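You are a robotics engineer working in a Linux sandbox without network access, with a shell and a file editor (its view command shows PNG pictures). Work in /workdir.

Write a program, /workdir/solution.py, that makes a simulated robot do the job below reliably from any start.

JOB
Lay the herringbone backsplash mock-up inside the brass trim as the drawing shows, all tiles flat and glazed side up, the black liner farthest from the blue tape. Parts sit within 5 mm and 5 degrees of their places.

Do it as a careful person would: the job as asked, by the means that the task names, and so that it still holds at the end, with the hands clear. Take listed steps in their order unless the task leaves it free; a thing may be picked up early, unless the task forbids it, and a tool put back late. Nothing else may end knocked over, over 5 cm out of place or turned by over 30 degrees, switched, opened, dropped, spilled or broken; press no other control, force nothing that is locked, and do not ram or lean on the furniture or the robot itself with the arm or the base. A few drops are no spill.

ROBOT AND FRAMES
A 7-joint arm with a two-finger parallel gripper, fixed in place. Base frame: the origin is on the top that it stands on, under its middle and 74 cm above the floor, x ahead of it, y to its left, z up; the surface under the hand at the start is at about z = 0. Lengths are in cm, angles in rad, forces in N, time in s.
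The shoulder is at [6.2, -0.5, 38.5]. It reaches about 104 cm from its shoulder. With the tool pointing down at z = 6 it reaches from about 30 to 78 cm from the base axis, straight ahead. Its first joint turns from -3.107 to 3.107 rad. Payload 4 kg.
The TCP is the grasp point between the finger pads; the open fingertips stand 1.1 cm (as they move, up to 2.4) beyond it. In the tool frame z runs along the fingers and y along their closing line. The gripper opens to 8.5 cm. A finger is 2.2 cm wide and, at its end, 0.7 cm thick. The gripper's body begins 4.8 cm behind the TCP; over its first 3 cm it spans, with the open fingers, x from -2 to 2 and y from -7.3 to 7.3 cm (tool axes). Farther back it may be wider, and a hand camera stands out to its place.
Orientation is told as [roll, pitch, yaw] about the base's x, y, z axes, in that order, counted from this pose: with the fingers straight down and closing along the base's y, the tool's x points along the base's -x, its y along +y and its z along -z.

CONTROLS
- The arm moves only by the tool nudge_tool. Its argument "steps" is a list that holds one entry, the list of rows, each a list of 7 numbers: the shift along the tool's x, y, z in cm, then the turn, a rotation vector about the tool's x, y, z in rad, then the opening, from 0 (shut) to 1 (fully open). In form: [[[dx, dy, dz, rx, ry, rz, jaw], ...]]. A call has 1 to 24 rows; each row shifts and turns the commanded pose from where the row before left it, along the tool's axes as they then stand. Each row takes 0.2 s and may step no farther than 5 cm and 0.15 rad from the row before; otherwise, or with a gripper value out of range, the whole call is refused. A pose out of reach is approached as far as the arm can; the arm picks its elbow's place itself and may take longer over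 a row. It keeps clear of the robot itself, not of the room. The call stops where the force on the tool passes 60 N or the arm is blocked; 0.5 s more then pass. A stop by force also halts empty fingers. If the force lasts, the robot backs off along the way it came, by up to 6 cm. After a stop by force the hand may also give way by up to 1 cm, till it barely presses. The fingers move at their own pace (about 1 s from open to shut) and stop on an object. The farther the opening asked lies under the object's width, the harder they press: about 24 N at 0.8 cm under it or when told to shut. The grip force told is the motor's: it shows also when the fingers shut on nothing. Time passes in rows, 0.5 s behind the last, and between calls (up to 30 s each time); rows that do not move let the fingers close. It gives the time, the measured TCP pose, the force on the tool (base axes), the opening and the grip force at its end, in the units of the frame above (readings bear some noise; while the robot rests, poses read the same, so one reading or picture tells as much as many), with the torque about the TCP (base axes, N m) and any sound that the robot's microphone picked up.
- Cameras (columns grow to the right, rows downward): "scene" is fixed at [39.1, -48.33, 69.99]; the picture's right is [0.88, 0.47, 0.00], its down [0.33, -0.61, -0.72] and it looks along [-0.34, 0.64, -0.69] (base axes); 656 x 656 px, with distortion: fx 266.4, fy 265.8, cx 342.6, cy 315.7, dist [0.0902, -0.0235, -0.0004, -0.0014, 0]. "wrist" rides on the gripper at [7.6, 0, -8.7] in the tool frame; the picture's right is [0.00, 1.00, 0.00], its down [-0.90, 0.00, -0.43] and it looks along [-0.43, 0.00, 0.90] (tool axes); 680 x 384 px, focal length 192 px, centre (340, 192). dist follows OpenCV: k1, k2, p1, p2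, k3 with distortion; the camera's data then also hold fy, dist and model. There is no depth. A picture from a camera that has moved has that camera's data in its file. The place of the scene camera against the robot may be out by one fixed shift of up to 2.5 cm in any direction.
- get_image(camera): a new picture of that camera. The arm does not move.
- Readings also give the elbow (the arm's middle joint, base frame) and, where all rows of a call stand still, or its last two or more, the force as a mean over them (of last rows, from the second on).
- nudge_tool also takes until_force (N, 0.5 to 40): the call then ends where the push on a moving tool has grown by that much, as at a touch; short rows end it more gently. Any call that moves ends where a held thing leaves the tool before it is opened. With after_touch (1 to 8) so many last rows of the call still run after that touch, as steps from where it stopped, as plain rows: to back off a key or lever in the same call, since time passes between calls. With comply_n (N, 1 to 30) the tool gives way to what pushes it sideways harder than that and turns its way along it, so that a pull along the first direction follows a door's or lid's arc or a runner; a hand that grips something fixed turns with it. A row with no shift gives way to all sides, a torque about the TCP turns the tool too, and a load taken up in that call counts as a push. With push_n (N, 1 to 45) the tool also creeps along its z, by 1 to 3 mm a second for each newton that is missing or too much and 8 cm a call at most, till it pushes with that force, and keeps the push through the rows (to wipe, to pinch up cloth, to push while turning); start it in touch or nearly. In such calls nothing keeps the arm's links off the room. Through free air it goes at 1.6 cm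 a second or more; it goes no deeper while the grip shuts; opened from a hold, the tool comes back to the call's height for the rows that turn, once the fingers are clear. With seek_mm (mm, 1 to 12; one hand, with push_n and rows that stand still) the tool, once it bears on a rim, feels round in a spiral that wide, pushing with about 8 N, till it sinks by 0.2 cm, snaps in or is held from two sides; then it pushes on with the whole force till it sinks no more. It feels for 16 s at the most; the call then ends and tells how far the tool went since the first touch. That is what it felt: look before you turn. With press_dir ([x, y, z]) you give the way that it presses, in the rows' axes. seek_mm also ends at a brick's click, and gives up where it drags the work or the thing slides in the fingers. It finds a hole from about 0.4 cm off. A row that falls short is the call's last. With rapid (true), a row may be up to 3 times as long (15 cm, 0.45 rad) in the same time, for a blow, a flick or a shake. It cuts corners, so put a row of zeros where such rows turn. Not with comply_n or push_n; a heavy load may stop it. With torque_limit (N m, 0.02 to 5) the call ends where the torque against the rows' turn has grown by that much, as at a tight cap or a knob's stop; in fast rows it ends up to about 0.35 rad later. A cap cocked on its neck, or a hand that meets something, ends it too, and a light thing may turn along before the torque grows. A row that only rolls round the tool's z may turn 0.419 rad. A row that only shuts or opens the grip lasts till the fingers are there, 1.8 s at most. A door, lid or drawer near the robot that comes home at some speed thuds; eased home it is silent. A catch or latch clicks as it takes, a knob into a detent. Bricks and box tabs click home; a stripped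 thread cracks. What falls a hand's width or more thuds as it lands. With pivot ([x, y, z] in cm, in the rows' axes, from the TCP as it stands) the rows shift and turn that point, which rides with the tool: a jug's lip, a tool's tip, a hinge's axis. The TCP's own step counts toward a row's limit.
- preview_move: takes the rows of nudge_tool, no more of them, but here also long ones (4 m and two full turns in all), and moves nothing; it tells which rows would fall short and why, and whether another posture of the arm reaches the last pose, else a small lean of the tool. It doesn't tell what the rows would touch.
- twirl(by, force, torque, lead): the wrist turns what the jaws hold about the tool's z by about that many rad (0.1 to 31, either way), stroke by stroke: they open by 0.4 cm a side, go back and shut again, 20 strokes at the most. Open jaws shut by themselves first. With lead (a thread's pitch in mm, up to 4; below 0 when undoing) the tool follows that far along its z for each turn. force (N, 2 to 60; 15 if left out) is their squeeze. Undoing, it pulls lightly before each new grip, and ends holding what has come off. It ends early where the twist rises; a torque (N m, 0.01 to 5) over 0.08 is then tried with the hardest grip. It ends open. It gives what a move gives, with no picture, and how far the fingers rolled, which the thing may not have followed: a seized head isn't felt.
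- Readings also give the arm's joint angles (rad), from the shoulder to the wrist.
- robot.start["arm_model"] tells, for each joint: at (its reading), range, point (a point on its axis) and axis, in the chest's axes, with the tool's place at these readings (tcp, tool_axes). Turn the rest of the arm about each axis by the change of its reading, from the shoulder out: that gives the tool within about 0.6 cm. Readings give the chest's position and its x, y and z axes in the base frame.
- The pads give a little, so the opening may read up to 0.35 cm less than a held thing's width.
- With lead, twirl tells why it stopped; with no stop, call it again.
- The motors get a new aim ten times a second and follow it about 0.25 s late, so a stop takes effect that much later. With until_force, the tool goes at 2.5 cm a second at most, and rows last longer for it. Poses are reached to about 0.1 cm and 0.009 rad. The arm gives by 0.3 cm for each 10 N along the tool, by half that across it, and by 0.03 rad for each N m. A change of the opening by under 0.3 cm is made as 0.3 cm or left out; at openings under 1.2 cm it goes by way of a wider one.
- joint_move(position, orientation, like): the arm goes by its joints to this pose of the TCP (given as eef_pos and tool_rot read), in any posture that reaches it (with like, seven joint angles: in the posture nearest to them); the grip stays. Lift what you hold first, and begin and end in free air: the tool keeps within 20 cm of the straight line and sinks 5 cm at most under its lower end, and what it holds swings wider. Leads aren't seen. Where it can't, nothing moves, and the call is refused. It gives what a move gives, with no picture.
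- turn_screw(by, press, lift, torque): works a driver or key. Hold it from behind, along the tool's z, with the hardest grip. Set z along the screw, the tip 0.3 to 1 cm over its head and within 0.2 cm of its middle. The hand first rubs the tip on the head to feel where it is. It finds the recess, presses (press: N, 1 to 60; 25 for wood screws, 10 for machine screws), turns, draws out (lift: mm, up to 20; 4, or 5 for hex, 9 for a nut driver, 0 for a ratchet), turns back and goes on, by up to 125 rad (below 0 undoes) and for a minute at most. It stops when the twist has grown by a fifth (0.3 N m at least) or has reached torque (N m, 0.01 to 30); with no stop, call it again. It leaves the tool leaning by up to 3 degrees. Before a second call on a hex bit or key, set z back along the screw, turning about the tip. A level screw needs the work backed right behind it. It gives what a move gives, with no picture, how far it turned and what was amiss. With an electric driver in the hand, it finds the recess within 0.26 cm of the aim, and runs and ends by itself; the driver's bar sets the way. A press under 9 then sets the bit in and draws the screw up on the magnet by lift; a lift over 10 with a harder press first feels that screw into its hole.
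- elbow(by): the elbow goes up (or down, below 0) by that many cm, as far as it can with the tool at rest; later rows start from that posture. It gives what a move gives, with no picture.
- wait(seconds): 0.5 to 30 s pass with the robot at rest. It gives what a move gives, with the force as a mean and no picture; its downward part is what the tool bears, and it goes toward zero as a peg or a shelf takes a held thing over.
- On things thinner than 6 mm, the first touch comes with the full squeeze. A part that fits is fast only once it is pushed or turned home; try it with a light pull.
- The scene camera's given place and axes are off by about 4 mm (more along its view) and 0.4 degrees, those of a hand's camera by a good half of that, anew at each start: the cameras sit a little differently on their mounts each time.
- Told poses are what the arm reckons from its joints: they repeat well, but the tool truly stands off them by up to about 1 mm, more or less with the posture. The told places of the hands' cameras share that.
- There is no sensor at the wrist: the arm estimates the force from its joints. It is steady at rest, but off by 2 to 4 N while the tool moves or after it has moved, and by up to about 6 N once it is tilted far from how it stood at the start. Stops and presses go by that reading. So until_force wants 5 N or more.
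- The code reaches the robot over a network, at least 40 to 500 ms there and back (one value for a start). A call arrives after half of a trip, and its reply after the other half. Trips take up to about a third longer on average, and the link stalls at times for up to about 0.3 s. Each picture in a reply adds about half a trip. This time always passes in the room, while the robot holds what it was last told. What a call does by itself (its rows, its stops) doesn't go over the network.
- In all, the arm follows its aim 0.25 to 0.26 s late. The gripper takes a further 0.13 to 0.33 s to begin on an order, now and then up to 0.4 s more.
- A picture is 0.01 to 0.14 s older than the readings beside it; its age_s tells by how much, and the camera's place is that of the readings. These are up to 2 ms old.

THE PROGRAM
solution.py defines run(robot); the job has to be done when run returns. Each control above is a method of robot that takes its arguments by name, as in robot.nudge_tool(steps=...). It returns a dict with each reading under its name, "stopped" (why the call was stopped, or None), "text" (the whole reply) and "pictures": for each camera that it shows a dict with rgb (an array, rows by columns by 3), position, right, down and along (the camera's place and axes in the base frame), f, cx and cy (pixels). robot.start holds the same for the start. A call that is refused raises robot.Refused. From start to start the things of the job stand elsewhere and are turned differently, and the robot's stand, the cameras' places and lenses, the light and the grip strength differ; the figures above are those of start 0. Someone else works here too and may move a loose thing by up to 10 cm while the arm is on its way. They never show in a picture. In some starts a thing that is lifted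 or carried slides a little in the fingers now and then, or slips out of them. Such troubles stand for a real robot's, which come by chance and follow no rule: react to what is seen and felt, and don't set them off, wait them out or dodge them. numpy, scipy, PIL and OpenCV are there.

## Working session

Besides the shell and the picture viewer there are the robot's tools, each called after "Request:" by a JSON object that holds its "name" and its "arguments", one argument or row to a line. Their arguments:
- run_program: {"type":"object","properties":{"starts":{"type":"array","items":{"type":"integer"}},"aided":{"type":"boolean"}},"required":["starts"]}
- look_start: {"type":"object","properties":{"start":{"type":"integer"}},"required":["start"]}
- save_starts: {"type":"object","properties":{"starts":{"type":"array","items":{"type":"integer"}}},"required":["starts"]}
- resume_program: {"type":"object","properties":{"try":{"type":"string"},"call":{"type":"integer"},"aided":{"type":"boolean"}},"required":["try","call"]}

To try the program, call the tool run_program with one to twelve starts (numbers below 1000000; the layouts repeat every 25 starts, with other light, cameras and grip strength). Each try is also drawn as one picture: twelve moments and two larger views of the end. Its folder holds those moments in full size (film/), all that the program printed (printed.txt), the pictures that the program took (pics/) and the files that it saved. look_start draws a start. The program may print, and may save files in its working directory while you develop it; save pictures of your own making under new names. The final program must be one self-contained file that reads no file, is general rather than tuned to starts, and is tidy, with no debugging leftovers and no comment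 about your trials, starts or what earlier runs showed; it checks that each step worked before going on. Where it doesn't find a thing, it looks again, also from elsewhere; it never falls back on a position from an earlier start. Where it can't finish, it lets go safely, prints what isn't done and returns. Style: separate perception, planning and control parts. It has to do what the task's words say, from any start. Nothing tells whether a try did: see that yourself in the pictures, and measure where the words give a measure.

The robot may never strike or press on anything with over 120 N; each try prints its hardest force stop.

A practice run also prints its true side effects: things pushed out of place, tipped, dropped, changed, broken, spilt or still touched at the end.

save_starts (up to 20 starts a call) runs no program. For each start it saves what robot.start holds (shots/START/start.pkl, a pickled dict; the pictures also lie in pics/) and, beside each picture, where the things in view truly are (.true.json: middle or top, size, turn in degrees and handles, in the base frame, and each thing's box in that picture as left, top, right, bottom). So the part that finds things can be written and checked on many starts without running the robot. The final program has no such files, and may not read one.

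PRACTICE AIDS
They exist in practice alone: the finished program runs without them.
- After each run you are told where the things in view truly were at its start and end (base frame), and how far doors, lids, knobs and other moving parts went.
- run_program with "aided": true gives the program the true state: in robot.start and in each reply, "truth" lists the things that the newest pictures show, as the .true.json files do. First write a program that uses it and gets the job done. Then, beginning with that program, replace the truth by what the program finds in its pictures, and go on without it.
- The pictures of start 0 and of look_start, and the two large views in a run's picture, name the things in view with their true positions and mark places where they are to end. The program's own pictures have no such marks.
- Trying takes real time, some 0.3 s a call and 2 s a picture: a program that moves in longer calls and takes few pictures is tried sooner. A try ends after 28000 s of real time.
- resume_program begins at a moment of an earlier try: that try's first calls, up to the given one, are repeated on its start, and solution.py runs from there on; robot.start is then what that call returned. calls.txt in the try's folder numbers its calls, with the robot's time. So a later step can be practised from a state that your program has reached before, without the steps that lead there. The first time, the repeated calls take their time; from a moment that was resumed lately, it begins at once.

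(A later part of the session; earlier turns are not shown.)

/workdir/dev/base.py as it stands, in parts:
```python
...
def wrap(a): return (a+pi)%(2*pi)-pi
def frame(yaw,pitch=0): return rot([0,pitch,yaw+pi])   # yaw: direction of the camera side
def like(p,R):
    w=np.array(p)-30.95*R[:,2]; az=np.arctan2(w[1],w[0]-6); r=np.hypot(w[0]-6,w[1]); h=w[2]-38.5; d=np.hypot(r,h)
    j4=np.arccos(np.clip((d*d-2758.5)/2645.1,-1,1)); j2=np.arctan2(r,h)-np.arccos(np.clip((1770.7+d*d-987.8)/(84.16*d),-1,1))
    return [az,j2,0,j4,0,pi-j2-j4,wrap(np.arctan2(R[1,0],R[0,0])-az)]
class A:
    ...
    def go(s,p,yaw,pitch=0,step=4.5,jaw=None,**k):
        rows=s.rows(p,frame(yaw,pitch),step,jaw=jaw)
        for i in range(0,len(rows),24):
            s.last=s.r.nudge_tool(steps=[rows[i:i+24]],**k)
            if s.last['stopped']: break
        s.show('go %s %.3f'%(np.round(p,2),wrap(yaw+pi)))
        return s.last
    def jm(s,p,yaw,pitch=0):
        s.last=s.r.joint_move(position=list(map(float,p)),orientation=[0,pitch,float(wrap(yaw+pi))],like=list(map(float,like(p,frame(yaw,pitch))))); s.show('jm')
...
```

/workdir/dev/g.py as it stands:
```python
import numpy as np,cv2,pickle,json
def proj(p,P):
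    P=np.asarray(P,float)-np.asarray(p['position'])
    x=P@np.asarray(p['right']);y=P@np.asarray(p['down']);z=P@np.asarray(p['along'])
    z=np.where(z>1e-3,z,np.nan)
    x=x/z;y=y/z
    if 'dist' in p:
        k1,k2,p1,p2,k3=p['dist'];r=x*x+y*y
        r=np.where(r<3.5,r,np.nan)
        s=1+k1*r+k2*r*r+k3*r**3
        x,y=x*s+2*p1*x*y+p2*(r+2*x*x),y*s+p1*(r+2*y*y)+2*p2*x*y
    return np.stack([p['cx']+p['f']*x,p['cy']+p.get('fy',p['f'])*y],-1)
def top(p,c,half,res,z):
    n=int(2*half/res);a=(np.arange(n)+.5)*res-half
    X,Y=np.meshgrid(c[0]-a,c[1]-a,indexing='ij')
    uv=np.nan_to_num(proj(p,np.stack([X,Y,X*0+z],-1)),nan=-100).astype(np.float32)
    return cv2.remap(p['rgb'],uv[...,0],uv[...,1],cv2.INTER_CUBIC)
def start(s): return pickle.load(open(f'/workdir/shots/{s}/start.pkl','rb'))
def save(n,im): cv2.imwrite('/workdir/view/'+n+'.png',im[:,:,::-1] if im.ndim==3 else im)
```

```bash
cd /workdir && cut -c1-190 $(ls -d runs/*/ | tail -1)printed.txt | head -75
```

```text
go [50 25 38] 0.000 -> 1.4 [49.99, 24.95, 38.0] [0.002, -0.002, 0.0] F [-0.5, -2.5, -0.5] 8.52 0.2 [0.29, 0.522, -0.384, 1.285, 0.192, 1.368, 2.477] 75 
jm -> 9.4 [35.98, 19.98, 35.97] [0.004, 0.0, -2.541] F [-0.1, -2.2, 0.1] 8.52 0.1 [0.585, 0.176, -0.003, 1.819, 0.005, 1.145, 0.01] 80 
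go [30 20 22] -3.142 -> 11.7 [29.96, 20.1, 22.11] [-0.002, 0.0, 3.135] F [-0.2, -1.9, 0.1] 8.52 0.1 [0.735, 0.309, 0.054, 2.208, -0.03, 0.625, -0.667] 79 
go [33 17 22] -1.572 -> 15.2 [33.06, 16.98, 21.92] [-0.001, -0.002, -1.564] F [-1.9, -2.8, -0.5] 8.52 0.0 [0.281, 0.354, -0.347, 2.176, 0.201, 0.642, 0.808] 78 
go [32 20 10] -3.142 -> 18.7 [32.05, 19.99, 10.0] [0.002, -0.002, 3.142] F [-1.7, -1.8, 0.2] 8.52 0.0 [0.716, 0.663, 0.089, 2.257, -0.237, 0.232, -0.417] 72 
go [34 20 10] 1.842 -> 21.9 [33.92, 20.07, 10.02] [-0.007, -0.002, 1.841] F [0.1, -1.5, -0.2] 8.52 0.0 [0.888, 0.693, 0.368, 2.224, -0.756, 0.34, -1.176] 71 
go [34 20 22] 1.842 -> 23.6 [34.07, 19.95, 22.08] [-0.004, -0.005, 1.845] F [0.0, -1.1, -0.5] 8.52 0.0 [1.15, 0.419, 0.709, 2.135, -0.421, 0.721, -1.459] 77 
go [34 20  6] -3.142 -> 26.8 [33.91, 19.97, 5.86] [0.004, -0.011, 3.14] F [-0.3, -1.9, 1.4] 8.52 0.1 [0.66, 0.796, 0.059, 2.201, -0.284, 0.164, -0.337] 68 
grip 1.00 -> 27.7 [33.91, 19.96, 5.91] [0.004, -0.01, 3.136] F [-0.3, -1.8, 0.9] 8.52 0.1 [0.658, 0.794, 0.059, 2.203, -0.286, 0.162, -0.339] 68 
go [34.  20.   4.5] -3.142 -> 29.1 [33.96, 19.93, 4.5] [0.0, -0.003, -3.138] F [0.8, -2.1, 1.6] 8.52 0.1 [0.641, 0.834, 0.038, 2.206, -0.284, 0.108, -0.328] 67 
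go [34.  20.   1.5] -3.142 -> 34.1 [33.99, 19.99, 2.37] [0.0, 0.005, -3.138] F [-0.1, -2.8, 1.6] 8.52 0.0 [0.634, 0.897, 0.019, 2.203, -0.29, 0.04, -0.33] 65 stopped in row 21: the force on 
go [34 20  6] -3.142 -> 35.0 [33.94, 19.97, 6.01] [0.0, 0.002, 3.136] F [-0.6, -1.6, 0.2] 8.52 0.1 [0.661, 0.789, 0.059, 2.213, -0.29, 0.143, -0.337] 68 
grip 0.75 -> 36.6 [33.96, 19.98, 5.98] [0.0, 0.002, 3.136] F [-0.8, -1.9, 0.1] 6.43 0.1 [0.661, 0.791, 0.059, 2.211, -0.29, 0.145, -0.339] 68 
go [34.  20.   4.5] -3.142 -> 37.9 [34.0, 20.01, 4.49] [0.002, 0.0, -3.138] F [-0.7, -2.0, 0.3] 6.43 0.1 [0.649, 0.834, 0.042, 2.206, -0.288, 0.106, -0.33] 67 
go [34.  20.   1.5] -3.142 -> 41.9 [34.09, 20.04, 3.26] [0.0, 0.002, -3.138] F [-1.1, -0.4, 4.6] 5.57 2.1 [0.639, 0.871, 0.03, 2.199, -0.29, 0.075, -0.328] 66 stopped in row 16: the force on
go [34 20  6] -3.142 -> 42.8 [33.94, 19.95, 5.77] [0.0, -0.002, 3.136] F [-2.8, -2.3, -1.0] 6.41 0.1 [0.656, 0.796, 0.056, 2.21, -0.29, 0.143, -0.335] 68 
grip 0.60 -> 44.2 [33.98, 19.98, 5.8] [0.0, -0.002, 3.136] F [-2.5, -2.3, -1.3] 5.09 0.1 [0.658, 0.796, 0.058, 2.208, -0.29, 0.148, -0.335] 68 
go [34.  20.   4.5] -3.142 -> 45.5 [33.97, 19.98, 4.51] [0.0, -0.004, 3.136] F [-2.4, -1.8, 0.6] 5.09 0.1 [0.646, 0.834, 0.042, 2.203, -0.293, 0.112, -0.333] 67 
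go [34.  20.   1.5] -3.142 -> 48.8 [34.01, 20.0, 3.34] [0.0, -0.001, -3.138] F [-2.4, -2.8, -0.4] 5.09 0.1 [0.635, 0.869, 0.028, 2.199, -0.29, 0.08, -0.326] 66 stopped in row 13: the force o
go [34 20  6] -3.142 -> 49.7 [34.02, 20.02, 6.02] [0.0, -0.001, -3.138] F [-1.0, -3.0, 0.0] 5.09 0.0 [0.658, 0.789, 0.058, 2.208, -0.286, 0.152, -0.332] 68 
grip 0.20 -> 51.3 [34.0, 20.01, 6.0] [0.0, -0.002, 3.137] F [-0.7, -2.9, 0.6] 1.68 0.0 [0.66, 0.791, 0.059, 2.208, -0.29, 0.152, -0.335] 68 
go [34.  20.   4.5] -3.142 -> 52.6 [33.93, 20.0, 4.51] [-0.003, 0.005, -3.138] F [0.2, -4.1, 0.8] 1.68 0.0 [0.644, 0.833, 0.037, 2.213, -0.29, 0.093, -0.328] 67 
go [34.  20.   1.5] -3.142 -> 55.3 [33.99, 20.03, 3.7] [0.003, 0.002, -3.138] F [-1.3, -2.2, -0.7] 1.68 0.1 [0.648, 0.859, 0.037, 2.203, -0.291, 0.086, -0.328] 66 stopped in row 10: the forc
go [34 20  6] -3.142 -> 56.2 [33.88, 19.91, 5.99] [0.002, 0.003, 3.138] F [-0.5, -2.5, -0.2] 1.68 0.0 [0.667, 0.789, 0.063, 2.217, -0.293, 0.141, -0.337] 68 
grip 0.00 -> 57.5 [33.92, 19.94, 5.99] [0.002, 0.004, 3.137] F [-0.8, -2.4, -0.5] 0.0 19.0 [0.667, 0.789, 0.063, 2.215, -0.293, 0.143, -0.337] 68 
go [34.  20.   4.5] -3.142 -> 58.9 [34.06, 19.99, 4.48] [-0.004, -0.002, -3.138] F [-1.3, -1.5, 0.9] 0.0 19.6 [0.637, 0.834, 0.035, 2.204, -0.29, 0.106, -0.323] 67 
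go [34.  20.   1.5] -3.142 -> 61.7 [34.12, 20.02, 3.68] [-0.004, -0.002, -3.138] F [-0.4, -0.9, 1.3] 0.0 18.7 [0.632, 0.859, 0.026, 2.201, -0.29, 0.084, -0.321] 66 stopped in row 10: the for
go [34 20  6] -3.142 -> 62.6 [33.85, 19.99, 5.95] [0.003, 0.004, 3.137] F [-0.4, -2.5, 0.1] 0.0 18.7 [0.67, 0.791, 0.065, 2.213, -0.295, 0.145, -0.337] 68 
grip 0.78 -> 64.8 [33.87, 20.0, 5.97] [0.003, 0.004, 3.137] F [0.1, -2.3, 0.1] 6.65 0.0 [0.672, 0.791, 0.066, 2.213, -0.295, 0.145, -0.339] 68 
go [35.5 46.   7. ] -3.089 -> 66.7 [35.51, 45.96, 6.93] [0.005, -0.007, -3.087] F [-0.3, -2.3, -0.7] 6.65 0.0 [1.136, 0.983, 0.244, 1.482, -0.312, 0.724, -0.705] 62 
go [35.5  46.    2.85] -3.089 -> 68.5 [35.54, 46.04, 2.88] [-0.002, 0.0, -3.086] F [0.5, -1.7, 0.7] 6.65 0.2 [1.124, 1.054, 0.222, 1.484, -0.328, 0.639, -0.691] 59 
go [35.5  46.    2.85] -3.089 -> 69.4 [35.49, 46.03, 2.85] [-0.002, 0.0, -3.095] F [0.2, -1.5, 0.9] 6.65 0.1 [1.126, 1.054, 0.223, 1.485, -0.332, 0.637, -0.698] 59 
grip 0.40 -> 71.3 [35.5, 46.0, 2.86] [-0.002, 0.0, -3.095] F [0.1, -2.3, 1.4] 5.16 23.3 [1.126, 1.054, 0.223, 1.485, -0.33, 0.639, -0.698] 59 
go [35.5 46.   7. ] -3.089 -> 73.5 [35.44, 46.0, 7.03] [-0.002, 0.0, -3.086] F [2.5, -1.0, -1.8] 5.16 23.6 [1.136, 0.976, 0.239, 1.496, -0.309, 0.707, -0.705] 62 
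go [36.  29.8  7. ] -3.142 -> 75.8 [35.98, 29.8, 7.03] [0.0, 0.003, 3.142] F [-0.2, -1.2, -1.6] 5.16 23.8 [0.895, 0.82, 0.164, 1.955, -0.311, 0.387, -0.494] 67 
go [36.  29.8  5.7] -3.142 -> 77.2 [36.02, 29.84, 5.7] [0.002, 0.005, 3.142] F [-1.9, -2.8, -2.8] 5.16 24.2 [0.888, 0.852, 0.154, 1.95, -0.316, 0.36, -0.49] 66 
go [36.  29.8  5.7] -3.142 -> 78.5 [36.05, 29.81, 5.69] [-0.002, -0.007, 3.142] F [-0.7, -2.6, -1.9] 5.16 23.9 [0.873, 0.853, 0.141, 1.944, -0.318, 0.37, -0.48] 66 
go [36.  29.8  5.7] -3.142 -> 79.8 [35.92, 29.72, 5.72] [0.003, 0.005, -3.142] F [-0.2, -3.1, -2.2] 5.16 24.2 [0.888, 0.85, 0.154, 1.955, -0.316, 0.356, -0.489] 66 
go [36.  29.8  5.7] -3.142 -> 81.1 [36.1, 29.84, 5.63] [-0.002, -0.007, 3.141] F [-1.0, -2.6, -2.0] 5.16 23.1 [0.871, 0.855, 0.141, 1.941, -0.318, 0.37, -0.482] 66 
go [36.   29.8   4.55] -3.142 -> 83.5 [35.93, 29.81, 4.54] [0.003, 0.005, -3.142] F [-0.5, -1.9, -1.9] 5.16 23.6 [0.883, 0.88, 0.141, 1.95, -0.323, 0.333, -0.485] 65 
grip 0.70 -> 85.0 [35.96, 29.82, 4.57] [0.001, 0.005, -3.142] F [-0.6, -2.3, -0.6] 6.0 0.1 [0.881, 0.878, 0.141, 1.95, -0.323, 0.332, -0.485] 65 
go [36.  29.8  8. ] -3.142 -> 86.5 [35.97, 29.77, 8.05] [-0.005, 0.0, -3.142] F [3.2, -1.6, 1.6] 6.0 0.0 [0.89, 0.794, 0.166, 1.957, -0.307, 0.41, -0.492] 68 
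go [26.3 53.5  7. ] 3.107 -> 89.7 [26.42, 53.45, 6.98] [0.002, 0.0, 3.107] F [-1.5, -2.7, -1.4] 6.67 0.1 [1.368, 1.025, 0.307, 1.381, -0.372, 0.794, -0.972] 60 
go [26.3  53.5   2.85] 3.107 -> 92.1 [26.22, 53.61, 2.8] [0.002, 0.0, 3.107] F [0.7, -1.1, -2.5] 6.67 0.0 [1.361, 1.101, 0.286, 1.368, -0.387, 0.73, -0.967] 57 
go [26.3  53.5   2.85] 3.107 -> 93.1 [26.26, 53.48, 2.87] [0.002, 0.0, 3.107] F [0.2, -0.7, -3.2] 6.67 0.0 [1.36, 1.098, 0.286, 1.372, -0.387, 0.728, -0.965] 58 
grip 0.40 -> 95.0 [26.25, 53.5, 2.88] [0.002, 0.0, 3.107] F [0.1, -0.4, -3.0] 5.16 23.8 [1.36, 1.098, 0.286, 1.372, -0.387, 0.73, -0.965] 58 
go [26.3 53.5  7. ] 3.107 -> 97.3 [26.34, 53.49, 6.98] [0.002, 0.0, 3.107] F [0.5, -1.7, -0.9] 5.16 23.7 [1.368, 1.025, 0.304, 1.381, -0.367, 0.794, -0.977] 60 
go [36.  24.6  7. ] -3.142 -> 100.8 [35.94, 24.55, 6.89] [-0.003, 0.0, 3.136] F [0.7, -4.3, -0.3] 5.16 23.8 [0.764, 0.791, 0.115, 2.073, -0.293, 0.29, -0.407] 68 
go [36.  24.6  5.7] -3.142 -> 102.1 [35.94, 24.63, 5.66] [-0.002, 0.0, -3.138] F [-0.6, -3.2, -0.6] 5.16 23.5 [0.756, 0.824, 0.099, 2.068, -0.295, 0.26, -0.398] 67 
go [36.  24.6  5.7] -3.142 -> 103.4 [36.09, 24.58, 5.73] [-0.002, 0.0, -3.138] F [-0.3, -3.6, -0.8] 5.16 24.1 [0.752, 0.822, 0.101, 2.066, -0.293, 0.264, -0.396] 67 
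go [36.  24.6  5.7] -3.142 -> 104.8 [35.94, 24.63, 5.69] [-0.002, 0.002, 3.136] F [-0.6, -4.1, -0.7] 5.16 23.8 [0.757, 0.822, 0.103, 2.07, -0.298, 0.262, -0.403] 67 
go [36.  24.6  5.7] -3.142 -> 106.1 [36.03, 24.54, 5.67] [0.009, -0.003, -3.138] F [0.5, -3.8, -0.4] 5.16 24.2 [0.768, 0.826, 0.115, 2.059, -0.291, 0.279, -0.405] 67 
go [36.   24.6   4.55] -3.142 -> 108.4 [36.03, 24.66, 4.53] [-0.002, 0.0, -3.138] F [0.2, -4.8, 0.2] 5.16 23.9 [0.749, 0.853, 0.091, 2.061, -0.298, 0.237, -0.394] 66 
grip 0.70 -> 110.1 [36.05, 24.68, 4.56] [-0.002, 0.0, 3.14] F [0.2, -4.7, 1.3] 6.0 0.0 [0.749, 0.853, 0.091, 2.061, -0.3, 0.237, -0.398] 66 
go [36.  24.6  8. ] -3.142 -> 111.5 [35.95, 24.56, 8.04] [-0.003, 0.0, 3.14] F [-0.1, -2.3, -0.7] 6.0 0.0 [0.771, 0.763, 0.126, 2.073, -0.286, 0.321, -0.41] 69 
go [45.1  0.2  7. ] -2.705 -> 113.8 [45.2, 0.12, 6.99] [-0.002, 0.002, -2.706] F [0.9, -1.2, 1.0] 6.67 0.0 [-0.04, 0.796, -0.054, 2.049, 0.124, 0.298, 0.321] 68 
go [45.1   0.2   2.85] -2.705 -> 115.5 [45.01, 0.24, 2.8] [0.002, 0.0, -2.707] F [0.3, -1.4, -0.9] 6.67 0.0 [-0.017, 0.902, -0.03, 2.047, 0.129, 0.194, 0.307] 65 
go [45.1   0.2   2.85] -2.705 -> 116.5 [45.17, 0.22, 2.94] [0.002, 0.002, -2.698] F [0.6, -1.9, -0.7] 6.67 0.1 [-0.021, 0.899, -0.033, 2.044, 0.134, 0.199, 0.312] 65 
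grip 0.40 -> 118.4 [45.15, 0.23, 2.91] [0.002, 0.002, -2.698] F [0.5, -1.8, -0.7] 5.11 24.0 [-0.019, 0.899, -0.031, 2.044, 0.133, 0.197, 0.312] 65 
go [45.1  0.2  7. ] -2.705 -> 120.6 [45.16, 0.24, 6.96] [0.002, -0.007, -2.707] F [1.2, -3.3, -2.4] 5.11 24.0 [-0.026, 0.798, -0.045, 2.046, 0.124, 0.307, 0.309] 68 
go [28.2 27.2  7. ] -1.571 -> 124.0 [28.1, 27.17, 7.11] [0.0, 0.001, -1.571] F [1.1, -1.1, -1.1] 5.11 23.8 [0.813, 0.768, -0.096, 2.187, 0.34, 0.199, 0.354] 69 
go [28.2 27.2  5.7] -1.571 -> 125.4 [28.19, 27.24, 5.67] [0.0, 0.001, -1.571] F [-1.0, -2.0, -0.1] 5.11 23.3 [0.827, 0.806, -0.077, 2.183, 0.347, 0.161, 0.347] 68 
go [28.2 27.2  5.7] -1.571 -> 126.7 [28.23, 27.16, 5.8] [0.002, 0.003, -1.571] F [-1.1, -2.0, -0.3] 5.11 23.5 [0.824, 0.805, -0.077, 2.185, 0.347, 0.161, 0.351] 68 
go [28.2 27.2  5.7] -1.571 -> 128.0 [28.2, 27.23, 5.62] [0.0, 0.001, -1.573] F [-1.3, -2.6, 0.1] 5.11 24.0 [0.827, 0.808, -0.075, 2.183, 0.347, 0.159, 0.347] 68 
go [28.2 27.2  5.7] -1.571 -> 129.3 [28.19, 27.23, 5.73] [0.002, 0.003, -1.571] F [-1.1, -2.1, 0.0] 5.11 23.7 [0.827, 0.806, -0.077, 2.183, 0.347, 0.161, 0.349] 68 
go [28.2  27.2   4.55] -1.571 -> 132.4 [28.19, 27.11, 4.54] [-0.002, -0.01, -1.571] F [-1.4, -2.1, 1.0] 5.11 23.4 [0.841, 0.84, -0.061, 2.173, 0.349, 0.147, 0.344] 67 
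grip 0.70 -> 134.2 [28.18, 27.12, 4.43] [-0.002, -0.01, -1.572] F [-2.0, -1.7, 1.3] 6.0 0.0 [0.841, 0.843, -0.059, 2.173, 0.349, 0.145, 0.344] 67 
go [28.2 27.2  8. ] -1.571 -> 135.5 [28.22, 27.09, 8.08] [0.004, 0.004, -1.571] F [-1.3, -1.1, 0.6] 6.0 0.0 [0.799, 0.74, -0.11, 2.189, 0.34, 0.223, 0.356] 70 
```

```bash
cd /workdir/dev && python3 -c "
from g import *
from base import rot
L=pickle.load(open('../runs/007_start0/log.pkl','rb'))
D={n:p for n,p,l in L}
save('a',np.vstack([np.hstack([D[k]['rgb'] for k in r]) for r in (('above1','grip1'),('hover10','in1'),('hover20','up2'))]))
for n,p,d in L:
    R=np.array([p['right'],p['down'],p['along']]).T@np.array([[0,1,0],[-.902,0,-.4315],[-.4315,0,.902]])
    t=p['position']-R@[7.53,-.05,-8.79]
    from scipy.spatial.transform import Rotation as Rot
    if n[:2] in('ho','in','re','gr','do'): print(n,np.round(t,2),np.round(Rot.from_matrix(R@np.diag([-1,1,-1])).as_euler('xyz'),4),d['eef_pos'],d['tool_rot'])
"
```

```text
down0 [35.64 45.92  2.84] [-1.6000e-03  3.0000e-03 -3.0948e+00] [35.49, 46.03, 2.85] [-0.002, 0.0, -3.095]
grip0 [35.63 45.9   2.84] [-1.3000e-03  2.7000e-03 -3.0947e+00] [35.5, 46.0, 2.86] [-0.002, 0.0, -3.095]
hover00 [36.16 29.72  5.68] [2.4000e-03 8.1000e-03 3.1406e+00] [36.02, 29.84, 5.7] [0.002, 0.005, 3.142]
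hover01 [36.17 29.68  5.66] [-1.0000e-03 -4.2000e-03  3.1406e+00] [36.05, 29.81, 5.69] [-0.002, -0.007, 3.142]
hover02 [36.12 29.73  5.66] [3.1000e-03 7.7000e-03 3.1411e+00] [35.92, 29.72, 5.72] [0.003, 0.005, -3.142]
hover03 [36.19 29.72  5.61] [-7.0000e-04 -4.7000e-03  3.1406e+00] [36.1, 29.84, 5.63] [-0.002, -0.007, 3.141]
in0 [36.08 29.71  4.53] [0.0032 0.0073 3.1412] [35.93, 29.81, 4.54] [0.003, 0.005, -3.142]
rel0 [36.09 29.72  4.55] [2.7000e-03 7.7000e-03 3.1412e+00] [35.96, 29.82, 4.57] [0.001, 0.005, -3.142]
down1 [26.39 53.4   2.86] [2.5000e-03 2.3000e-03 3.1069e+00] [26.26, 53.48, 2.87] [0.002, 0.0, 3.107]
grip1 [26.39 53.41  2.86] [2.600e-03 2.300e-03 3.107e+00] [26.25, 53.5, 2.88] [0.002, 0.0, 3.107]
hover10 [36.07 24.51  5.66] [-1.6000e-03  3.0000e-03 -3.1383e+00] [35.94, 24.63, 5.66] [-0.002, 0.0, -3.138]
hover11 [36.21 24.48  5.7 ] [-1.8000e-03  3.7000e-03 -3.1384e+00] [36.09, 24.58, 5.73] [-0.002, 0.0, -3.138]
hover12 [36.04 24.5   5.69] [-1.5000e-03  3.2000e-03  3.1361e+00] [35.94, 24.63, 5.69] [-0.002, 0.002, 3.136]
hover13 [36.13 24.44  5.64] [ 1.0400e-02 -5.0000e-04 -3.1386e+00] [36.03, 24.54, 5.67] [0.009, -0.003, -3.138]
in1 [36.17 24.53  4.54] [-6.0000e-04  2.1000e-03 -3.1382e+00] [36.03, 24.66, 4.53] [-0.002, 0.0, -3.138]
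rel1 [36.19 24.58  4.56] [-1.3000e-03  2.9000e-03  3.1398e+00] [36.05, 24.68, 4.56] [-0.002, 0.0, 3.14]
down2 [45.3   0.12  2.92] [ 0.0027  0.0037 -2.6986] [45.17, 0.22, 2.94] [0.002, 0.002, -2.698]
grip2 [45.29  0.13  2.91] [ 0.003   0.0033 -2.6988] [45.15, 0.23, 2.91] [0.002, 0.002, -2.698]
hover20 [28.31 27.23  5.7 ] [ 0.0026  0.0028 -1.5719] [28.19, 27.24, 5.67] [0.0, 0.001, -1.571]
hover21 [28.36 27.16  5.77] [ 0.0025  0.0031 -1.5717] [28.23, 27.16, 5.8] [0.002, 0.003, -1.571]
hover22 [28.31 27.22  5.63] [ 0.0023  0.0036 -1.5721] [28.2, 27.23, 5.62] [0.0, 0.001, -1.573]
hover23 [28.33 27.23  5.72] [ 0.0029  0.0033 -1.5717] [28.19, 27.23, 5.73] [0.002, 0.003, -1.571]
in2 [28.28 27.1   4.54] [-7.000e-04 -9.200e-03 -1.572e+00] [28.19, 27.11, 4.54] [-0.002, -0.01, -1.571]
rel2 [28.3  27.1   4.43] [-8.0000e-04 -9.2000e-03 -1.5721e+00] [28.18, 27.12, 4.43] [-0.002, -0.01, -1.572]
```

View /workdir/view/a.png

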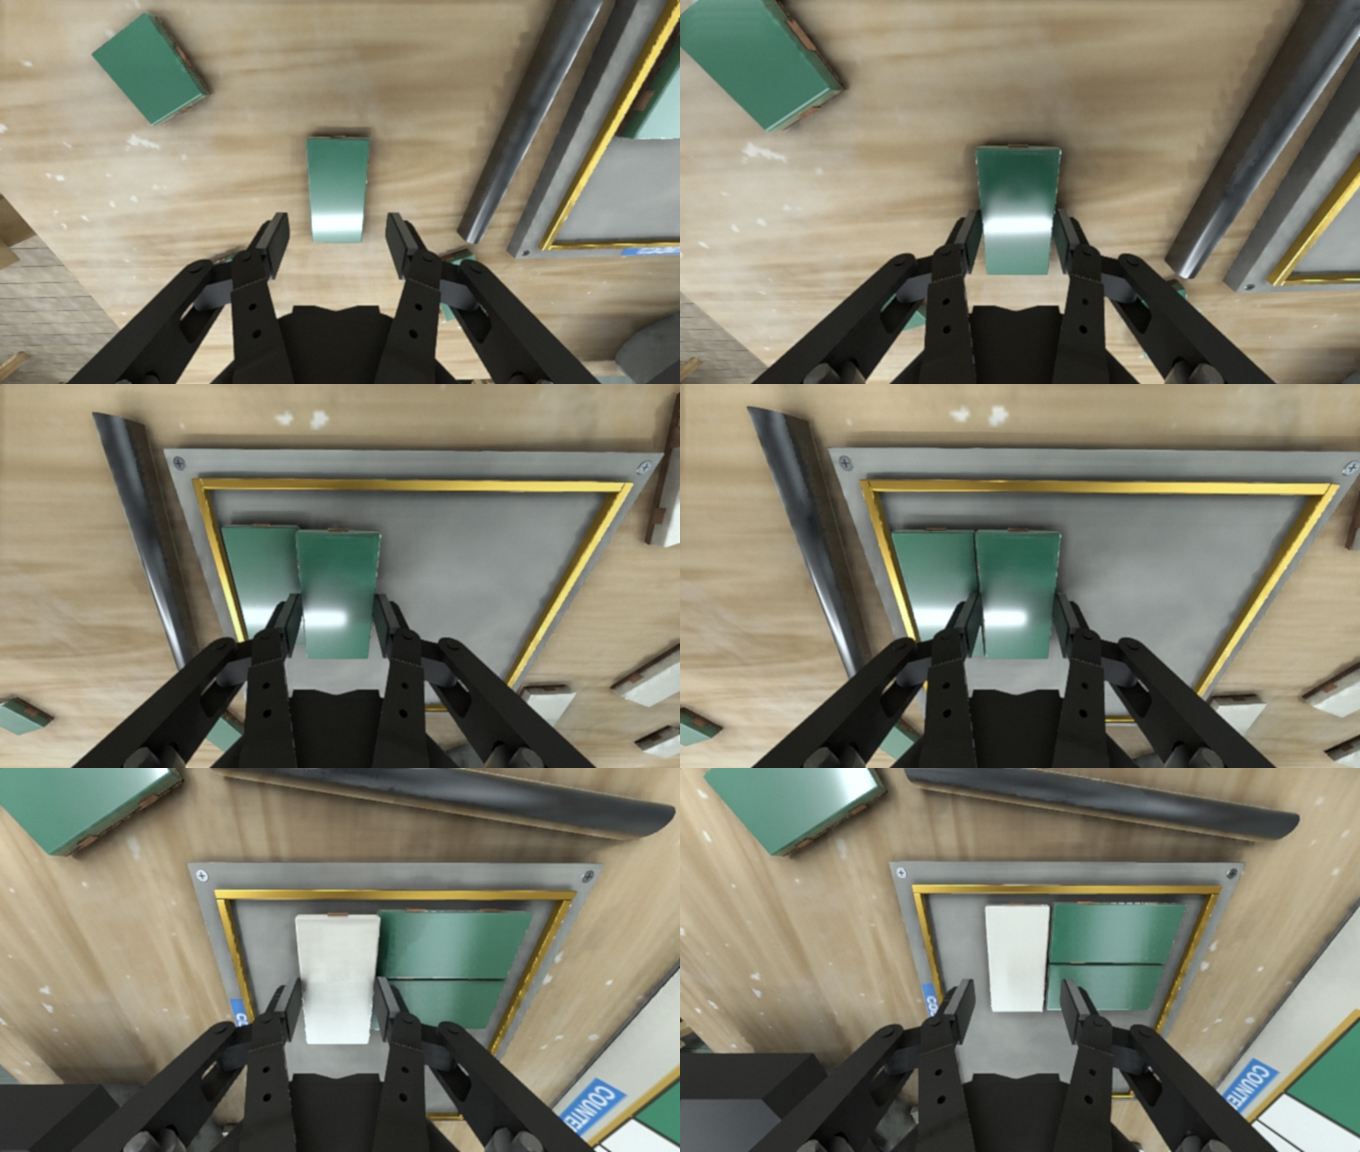

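```bash
cd /workdir && cat dev/base.py > solution.py; cat >> solution.py <<'E'
CAM=np.array([[0,1,0],[-.902,0,-.4315],[-.4315,0,.902]])
def run(robot):
    a=A(robot)
    a.go([50,25,38],pi)
    a.jm([36,20,36],0.6)
    a.go([34,24,10],0); a.go([34,24,7],0,jaw=.6)
    def pose():
        p=robot.get_image(camera='wrist')['pictures']['wrist']
        R=Rot.from_matrix(np.array([p['right'],p['down'],p['along']]).T@CAM).as_matrix()
        return p['position']-R@[7.6,0,-8.78],R
    p0,Ra=np.array([34,24,7.]),frame(0); cum=np.zeros(6)
    def st(rows,**k):
        nonlocal cum
        L=robot.nudge_tool(steps=[[list(r)+[.6] for r in rows]],**k); cum=cum+np.sum(rows,0)
        p,R=pose(); m=np.r_[Ra.T@(p-p0),Rot.from_matrix(Ra.T@R).as_rotvec()]
        print('%5.1f'%L['t'],len(rows),'cmd',np.round(cum*[10,10,10,1e3,1e3,1e3],1),'err',np.round((m-cum)*[10,10,10,1e3,1e3,1e3],1),L['joint angles'])
    np.set_printoptions(suppress=True,linewidth=200,formatter={'float':lambda x:'%5.1f'%x})
    Z=[0]*6
    st([Z]);st([Z]);st([Z]*8)
    for ax,d,n in ((0,.03,5),(0,-.03,5),(1,.03,5),(1,-.03,5),(5,.002,4),(5,-.002,4),(4,.003,4),(4,-.003,4),(2,.2,6)):
        for i in range(n):
            r=list(Z);r[ax]=d;st([r])
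    for i in range(3):
        st([[0,0,-.2,0,0,0]]*6); st([[0,0,.2,0,0,0]]*6)
    for i in range(3):
        st([[0,0,-1.2,0,0,0]]+[Z]*5); st([[0,0,1.2,0,0,0]]+[Z]*5)
E
```

```text
(no output)
```

Request:
{"name": "run_program", "arguments": {
  "starts": [0]
}}

```text
start 0: the program ran to its end; ended at 102 s after 118 calls; force stops 0; side effects: none; picture: runs/008_start0/film.png
truly, at the start (base frame, cm): long tile middle [13.5, 39.8, 0.6], turned 23.0 degrees; long tile middle [26.3, 53.5, 0.6], turned -2.0 degrees; long tile middle [35.5, 46.0, 0.6], turned 3.0 degrees; long tile middle [52.5, 47.5, 0.6], turned -92.0 degrees; long tile middle [17.4, -0.2, 0.6], turned 5.0 degrees; long tile middle [25.7, -11.9, 0.6], turned -24.0 degrees; long tile middle [45.1, 0.2, 0.6], turned -155.0 degrees; long tile middle [44.9, -11.0, 0.6], turned -20.0 degrees; square tile middle [36.0, 65.9, 0.6], turned 114.0 degrees; square tile middle [16.6, 65.3, 0.6], turned 22.0 degrees; square tile middle [11.2, -21.7, 0.6], turned 67.0 degrees; square tile middle [23.6, -28.3, 0.6], turned 157.0 degrees; pencil liner middle [34.1, 39.0, 1.0], turned -7.0 degrees; tile drawing middle [66.6, 14.1, 13.3], turned -92.0 degrees
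truly, at the end (base frame, cm): long tile middle [13.5, 39.8, 0.6], turned 23.0 degrees; long tile middle [26.3, 53.5, 0.6], turned -2.0 degrees; long tile middle [35.5, 46.0, 0.6], turned 3.0 degrees; long tile middle [52.5, 47.5, 0.6], turned -92.0 degrees; long tile middle [17.4, -0.2, 0.6], turned 5.0 degrees; long tile middle [25.7, -11.9, 0.6], turned -24.0 degrees; long tile middle [45.1, 0.2, 0.6], turned -155.0 degrees; long tile middle [44.9, -11.0, 0.6], turned -20.0 degrees; square tile middle [36.0, 65.9, 0.6], turned 114.0 degrees; square tile middle [16.6, 65.3, 0.6], turned 22.0 degrees; square tile middle [11.2, -21.7, 0.6], turned 67.0 degrees; square tile middle [23.6, -28.3, 0.6], turned 157.0 degrees; pencil liner middle [34.1, 39.0, 1.0], turned -7.0 degrees; tile drawing middle [66.6, 14.1, 13.3], turned -92.0 degrees
2   4.2   5.6] [0.738, 0.78, 0.045, 2.128, -0.143, 0.234, -0.571]
 68.5 1 cmd [  0.0   0.0   4.0   0.0   0.0   0.0] err [  1.2   0.1   0.2   1.4   3.9   5.4] [0.737, 0.787, 0.045, 2.128, -0.143, 0.229, -0.571]
 69.8 1 cmd [  0.0   0.0   6.0   0.0   0.0   0.0] err [  1.2  -0.0   0.1   1.5   3.8   5.5] [0.737, 0.792, 0.044, 2.128, -0.145, 0.222, -0.569]
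 71.1 1 cmd [  0.0   0.0   8.0   0.0   0.0   0.0] err [  1.3  -0.0   0.2   1.2   4.3   5.2] [0.735, 0.798, 0.042, 2.128, -0.145, 0.216, -0.569]
 72.5 1 cmd [  0.0   0.0  10.0   0.0   0.0   0.0] err [  1.2   0.0   0.1   0.9   4.1   5.6] [0.735, 0.803, 0.042, 2.128, -0.145, 0.211, -0.569]
 73.8 1 cmd [  0.0   0.0  12.0   0.0   0.0   0.0] err [  0.8   0.0   0.4   1.0   3.8   5.3] [0.733, 0.81, 0.04, 2.128, -0.147, 0.206, -0.569]
 76.1 6 cmd [  0.0   0.0   0.0   0.0   0.0   0.0] err [  1.0  -0.1   0.5   1.6   4.5   5.7] [0.738, 0.777, 0.047, 2.129, -0.143, 0.236, -0.571]
 78.5 6 cmd [  0.0   0.0  12.0   0.0   0.0   0.0] err [  1.2  -0.1   0.5   1.1   3.7   5.7] [0.735, 0.81, 0.04, 2.126, -0.147, 0.206, -0.567]
 80.8 6 cmd [  0.0   0.0   0.0   0.0   0.0   0.0] err [  1.1   0.1   0.0   1.3   4.2   5.6] [0.74, 0.775, 0.047, 2.129, -0.145, 0.237, -0.569]
 83.1 6 cmd [  0.0   0.0  12.0   0.0   0.0   0.0] err [  0.9  -0.0   0.8   0.9   3.5   5.6] [0.735, 0.81, 0.04, 2.126, -0.148, 0.206, -0.567]
 85.5 6 cmd [  0.0   0.0   0.0   0.0   0.0   0.0] err [  1.1  -0.0   0.2   1.4   4.3   5.5] [0.74, 0.775, 0.049, 2.129, -0.147, 0.237, -0.569]
 87.8 6 cmd [  0.0   0.0  12.0   0.0   0.0   0.0] err [  1.0  -0.2   0.2   0.8   3.7   5.6] [0.735, 0.81, 0.042, 2.126, -0.148, 0.208, -0.565]
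 90.1 6 cmd [  0.0   0.0   0.0   0.0   0.0   0.0] err [  0.5   0.2   0.6   1.1   3.9   5.7] [0.74, 0.777, 0.049, 2.129, -0.147, 0.236, -0.567]
 92.5 6 cmd [  0.0   0.0  12.0   0.0   0.0   0.0] err [  0.5  -0.1  -0.2   1.2   3.8   5.4] [0.737, 0.806, 0.042, 2.129, -0.15, 0.206, -0.565]
 94.8 6 cmd [  0.0   0.0   0.0   0.0   0.0   0.0] err [  0.7   0.2   0.8   1.4   3.9   5.5] [0.74, 0.777, 0.049, 2.129, -0.148, 0.236, -0.567]
 97.1 6 cmd [  0.0   0.0  12.0   0.0   0.0   0.0] err [  0.7  -0.1   0.1   1.6   4.1   5.4] [0.735, 0.808, 0.042, 2.129, -0.15, 0.204, -0.564]
 99.5 6 cmd [  0.0   0.0   0.0   0.0   0.0   0.0] err [  0.8   0.2  -0.0   1.1   3.9   5.2] [0.74, 0.775, 0.049, 2.129, -0.148, 0.239, -0.565]
101.8 6 cmd [  0.0   0.0  12.0   0.0   0.0   0.0] err [  1.0  -0.2   0.1   1.4   4.0   5.6] [0.735, 0.808, 0.042, 2.128, -0.152, 0.206, -0.564]
```

```bash
cd /workdir && cut -c1-150 $(ls -d runs/*/ | tail -1)printed.txt | sed -n 4,42p
```

```text
go [34 24  7] -3.142 -> 13.0 [34.07, 24.08, 6.97] [-0.002, 0.002, 3.136] F [-0.7, -1.5, 0.2] 5.11 0.0 [0.74, 0.777, 0.047, 2.128, -0.143, 0.237, -0.57
 14.0 1 cmd [  0.0   0.0   0.0   0.0   0.0   0.0] err [  1.0  -0.4   0.2   1.3   3.9   5.7] [0.74, 0.777, 0.047, 2.128, -0.143, 0.237, -0.572]
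 15.3 1 cmd [  0.0   0.0   0.0   0.0   0.0   0.0] err [  1.0  -0.4   0.3   1.3   3.9   5.7] [0.74, 0.777, 0.047, 2.128, -0.143, 0.237, -0.572]
 18.0 8 cmd [  0.0   0.0   0.0   0.0   0.0   0.0] err [  1.0  -0.4   0.3   1.3   3.9   5.7] [0.74, 0.777, 0.047, 2.128, -0.143, 0.237, -0.572]
 19.3 1 cmd [  0.3   0.0   0.0   0.0   0.0   0.0] err [  0.7  -0.4   0.3   1.3   3.9   5.7] [0.74, 0.777, 0.047, 2.128, -0.143, 0.237, -0.572]
 20.7 1 cmd [  0.6   0.0   0.0   0.0   0.0   0.0] err [  0.4  -0.4   0.3   1.3   3.9   5.7] [0.74, 0.777, 0.047, 2.128, -0.143, 0.237, -0.572]
 22.0 1 cmd [  0.9   0.0   0.0   0.0   0.0   0.0] err [  0.7  -0.2   0.5   1.0   4.0   5.3] [0.737, 0.777, 0.047, 2.126, -0.143, 0.239, -0.571]
 23.3 1 cmd [  1.2   0.0   0.0   0.0   0.0   0.0] err [  0.5  -0.2   0.4   1.2   4.2   5.3] [0.738, 0.777, 0.047, 2.126, -0.143, 0.239, -0.571]
 24.6 1 cmd [  1.5   0.0   0.0   0.0   0.0   0.0] err [  0.8  -0.0   0.3   1.0   4.2   5.9] [0.735, 0.777, 0.047, 2.124, -0.141, 0.241, -0.569]
 26.0 1 cmd [  1.2   0.0   0.0   0.0   0.0   0.0] err [  1.1  -0.0   0.2   1.1   4.3   5.9] [0.737, 0.777, 0.047, 2.126, -0.141, 0.241, -0.571]
 27.3 1 cmd [  0.9   0.0   0.0   0.0   0.0   0.0] err [  1.4  -0.0   0.2   1.1   4.3   5.9] [0.737, 0.777, 0.047, 2.126, -0.141, 0.241, -0.571]
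 28.6 1 cmd [  0.6   0.0   0.0   0.0   0.0   0.0] err [  0.7   0.3   0.1   1.2   3.9   5.5] [0.737, 0.777, 0.047, 2.129, -0.143, 0.237, -0.571]
 29.9 1 cmd [  0.3   0.0   0.0   0.0   0.0   0.0] err [  1.0   0.3   0.2   1.2   3.9   5.5] [0.737, 0.777, 0.047, 2.129, -0.143, 0.237, -0.571]
 31.3 1 cmd [  0.0   0.0   0.0   0.0   0.0   0.0] err [  1.3   0.3   0.1   1.2   3.9   5.5] [0.737, 0.777, 0.047, 2.129, -0.143, 0.237, -0.571]
 32.6 1 cmd [  0.0   0.3   0.0   0.0   0.0   0.0] err [  1.3  -0.0   0.1   1.2   3.9   5.5] [0.737, 0.777, 0.047, 2.129, -0.143, 0.237, -0.571]
 33.9 1 cmd [  0.0   0.6   0.0   0.0   0.0   0.0] err [  1.3  -0.3   0.1   1.2   3.9   5.5] [0.737, 0.777, 0.047, 2.129, -0.143, 0.237, -0.571]
 35.3 1 cmd [  0.0   0.9   0.0   0.0   0.0   0.0] err [  1.3  -0.6   0.1   1.2   3.9   5.5] [0.737, 0.777, 0.047, 2.129, -0.143, 0.237, -0.571]
 36.6 1 cmd [  0.0   1.2   0.0   0.0   0.0   0.0] err [  0.6  -0.3   0.3   1.2   3.9   5.3] [0.737, 0.775, 0.047, 2.133, -0.143, 0.234, -0.571]
 37.9 1 cmd [  0.0   1.5   0.0   0.0   0.0   0.0] err [  1.0   0.2   0.3   1.2   4.0   5.4] [0.735, 0.775, 0.045, 2.133, -0.141, 0.234, -0.569]
 39.3 1 cmd [  0.0   1.2   0.0   0.0   0.0   0.0] err [  1.0   0.5   0.3   1.2   4.0   5.4] [0.735, 0.775, 0.045, 2.133, -0.141, 0.234, -0.569]
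 40.6 1 cmd [  0.0   0.9   0.0   0.0   0.0   0.0] err [  0.7   0.0   0.6   1.3   4.4   5.7] [0.738, 0.775, 0.047, 2.131, -0.143, 0.234, -0.571]
 41.9 1 cmd [  0.0   0.6   0.0   0.0   0.0   0.0] err [  0.6   0.3   0.6   1.4   4.4   5.7] [0.737, 0.775, 0.047, 2.133, -0.143, 0.234, -0.571]
 43.2 1 cmd [  0.0   0.3   0.0   0.0   0.0   0.0] err [  1.5   0.2   0.6   1.1   4.0   5.6] [0.737, 0.777, 0.047, 2.129, -0.143, 0.237, -0.571]
 44.6 1 cmd [  0.0   0.0   0.0   0.0   0.0   0.0] err [  1.5   0.5   0.5   1.2   4.2   5.6] [0.737, 0.777, 0.047, 2.129, -0.143, 0.237, -0.571]
 45.9 1 cmd [  0.0   0.0   0.0   0.0   0.0   2.0] err [  1.5   0.5   0.5   1.1   4.1   3.6] [0.737, 0.777, 0.047, 2.129, -0.143, 0.237, -0.571]
 47.2 1 cmd [  0.0   0.0   0.0   0.0   0.0   4.0] err [  1.5   0.5   0.5   1.1   4.1   1.6] [0.737, 0.777, 0.047, 2.129, -0.143, 0.237, -0.571]
 48.5 1 cmd [  0.0   0.0   0.0   0.0   0.0   6.0] err [  1.5   0.5   0.5   1.1   4.1  -0.4] [0.737, 0.777, 0.047, 2.129, -0.143, 0.237, -0.571]
 49.9 1 cmd [  0.0   0.0   0.0   0.0   0.0   8.0] err [  1.3   0.1   0.5   1.3   4.1   6.3] [0.74, 0.777, 0.049, 2.129, -0.147, 0.237, -0.576]
 51.2 1 cmd [  0.0   0.0   0.0   0.0   0.0   6.0] err [  1.3   0.0   0.4   1.3   4.2   8.2] [0.74, 0.777, 0.049, 2.129, -0.147, 0.237, -0.576]
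 52.5 1 cmd [  0.0   0.0   0.0   0.0   0.0   4.0] err [  1.3   0.1   0.4   1.3   4.2  10.2] [0.74, 0.777, 0.049, 2.129, -0.147, 0.237, -0.576]
 53.9 1 cmd [  0.0   0.0   0.0   0.0   0.0   2.0] err [  1.1  -0.0   0.4   1.1   4.0   3.5] [0.738, 0.777, 0.047, 2.129, -0.143, 0.237, -0.571]
 55.2 1 cmd [  0.0   0.0   0.0   0.0   0.0   0.0] err [  1.1  -0.0   0.4   1.1   4.1   5.5] [0.738, 0.777, 0.047, 2.129, -0.143, 0.237, -0.571]
 56.5 1 cmd [  0.0   0.0   0.0   0.0   3.0   0.0] err [  1.1  -0.0   0.4   1.1   1.1   5.6] [0.738, 0.777, 0.047, 2.129, -0.143, 0.237, -0.571]
 57.9 1 cmd [  0.0   0.0   0.0   0.0   6.0   0.0] err [  1.1  -0.0   0.4   1.1  -1.9   5.5] [0.738, 0.777, 0.047, 2.129, -0.143, 0.237, -0.571]
 59.2 1 cmd [  0.0   0.0   0.0   0.0   9.0   0.0] err [  1.2   0.0   0.2   5.4   3.0   5.2] [0.74, 0.775, 0.047, 2.138, -0.143, 0.22, -0.571]
 60.5 1 cmd [  0.0   0.0   0.0   0.0  12.0   0.0] err [  1.0   0.1   0.3   5.1  -0.2   5.3] [0.74, 0.775, 0.047, 2.138, -0.143, 0.222, -0.572]
 61.8 1 cmd [  0.0   0.0   0.0   0.0   9.0   0.0] err [  1.1   0.1   0.3   5.2   2.8   5.3] [0.74, 0.775, 0.047, 2.138, -0.143, 0.222, -0.572]
 63.2 1 cmd [  0.0   0.0   0.0   0.0   6.0   0.0] err [  1.3   0.2   0.3   1.2  -2.1   5.7] [0.738, 0.777, 0.047, 2.129, -0.143, 0.237, -0.571]
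 64.5 1 cmd [  0.0   0.0   0.0   0.0   3.0   0.0] err [  1.4   0.1   0.3   1.4   1.2   5.6] [0.738, 0.777, 0.047, 2.129, -0.143, 0.237, -0.571]
```

```bash
cd /workdir && df -h . | tail -1
cat dev/base.py > solution.py; cat >> solution.py <<'E'
def run(robot):
    a=A(robot)
    a.go([*a.p[:2],39],pi)
    az0=np.arctan2(a.p[1],a.p[0]-6); sg=1 if az0>0 else -1
    for az,r,pt in ((1,33,0),(1,45,-.35),(0,45,-.35),(0,33,0),(-1,33,0),(-1,45,-.35)):
        az=az*sg*1.05
        a.jm([6+r*np.cos(az),r*np.sin(az),38],az,-pt); robot.get_image(camera='wrist')
E
sed -i 's/def frame(yaw,pitch=0): return rot(\[0,pitch,yaw+pi\])/def frame(yaw,pitch=0): return rot([0,pitch,yaw+pi])/' solution.py
python3 -c "
import sys; sys.path.insert(0,'dev')
from base import *
print(frame(0,.35).round(2), like([51,0,38],frame(0,.35)))"
```

```text
/dev/vda        252G  1.6G   80G   2% /
[[ 0.94 -0.    0.34]
 [-0.   -1.   -0.  ]
 [ 0.34  0.   -0.94]] [np.float64(3.779531535500494e-17), np.float64(0.1387240561802251), 0, np.float64(1.8620553948187446), 0, np.float64(1.1408132025908233), np.float64(0.0)]
```

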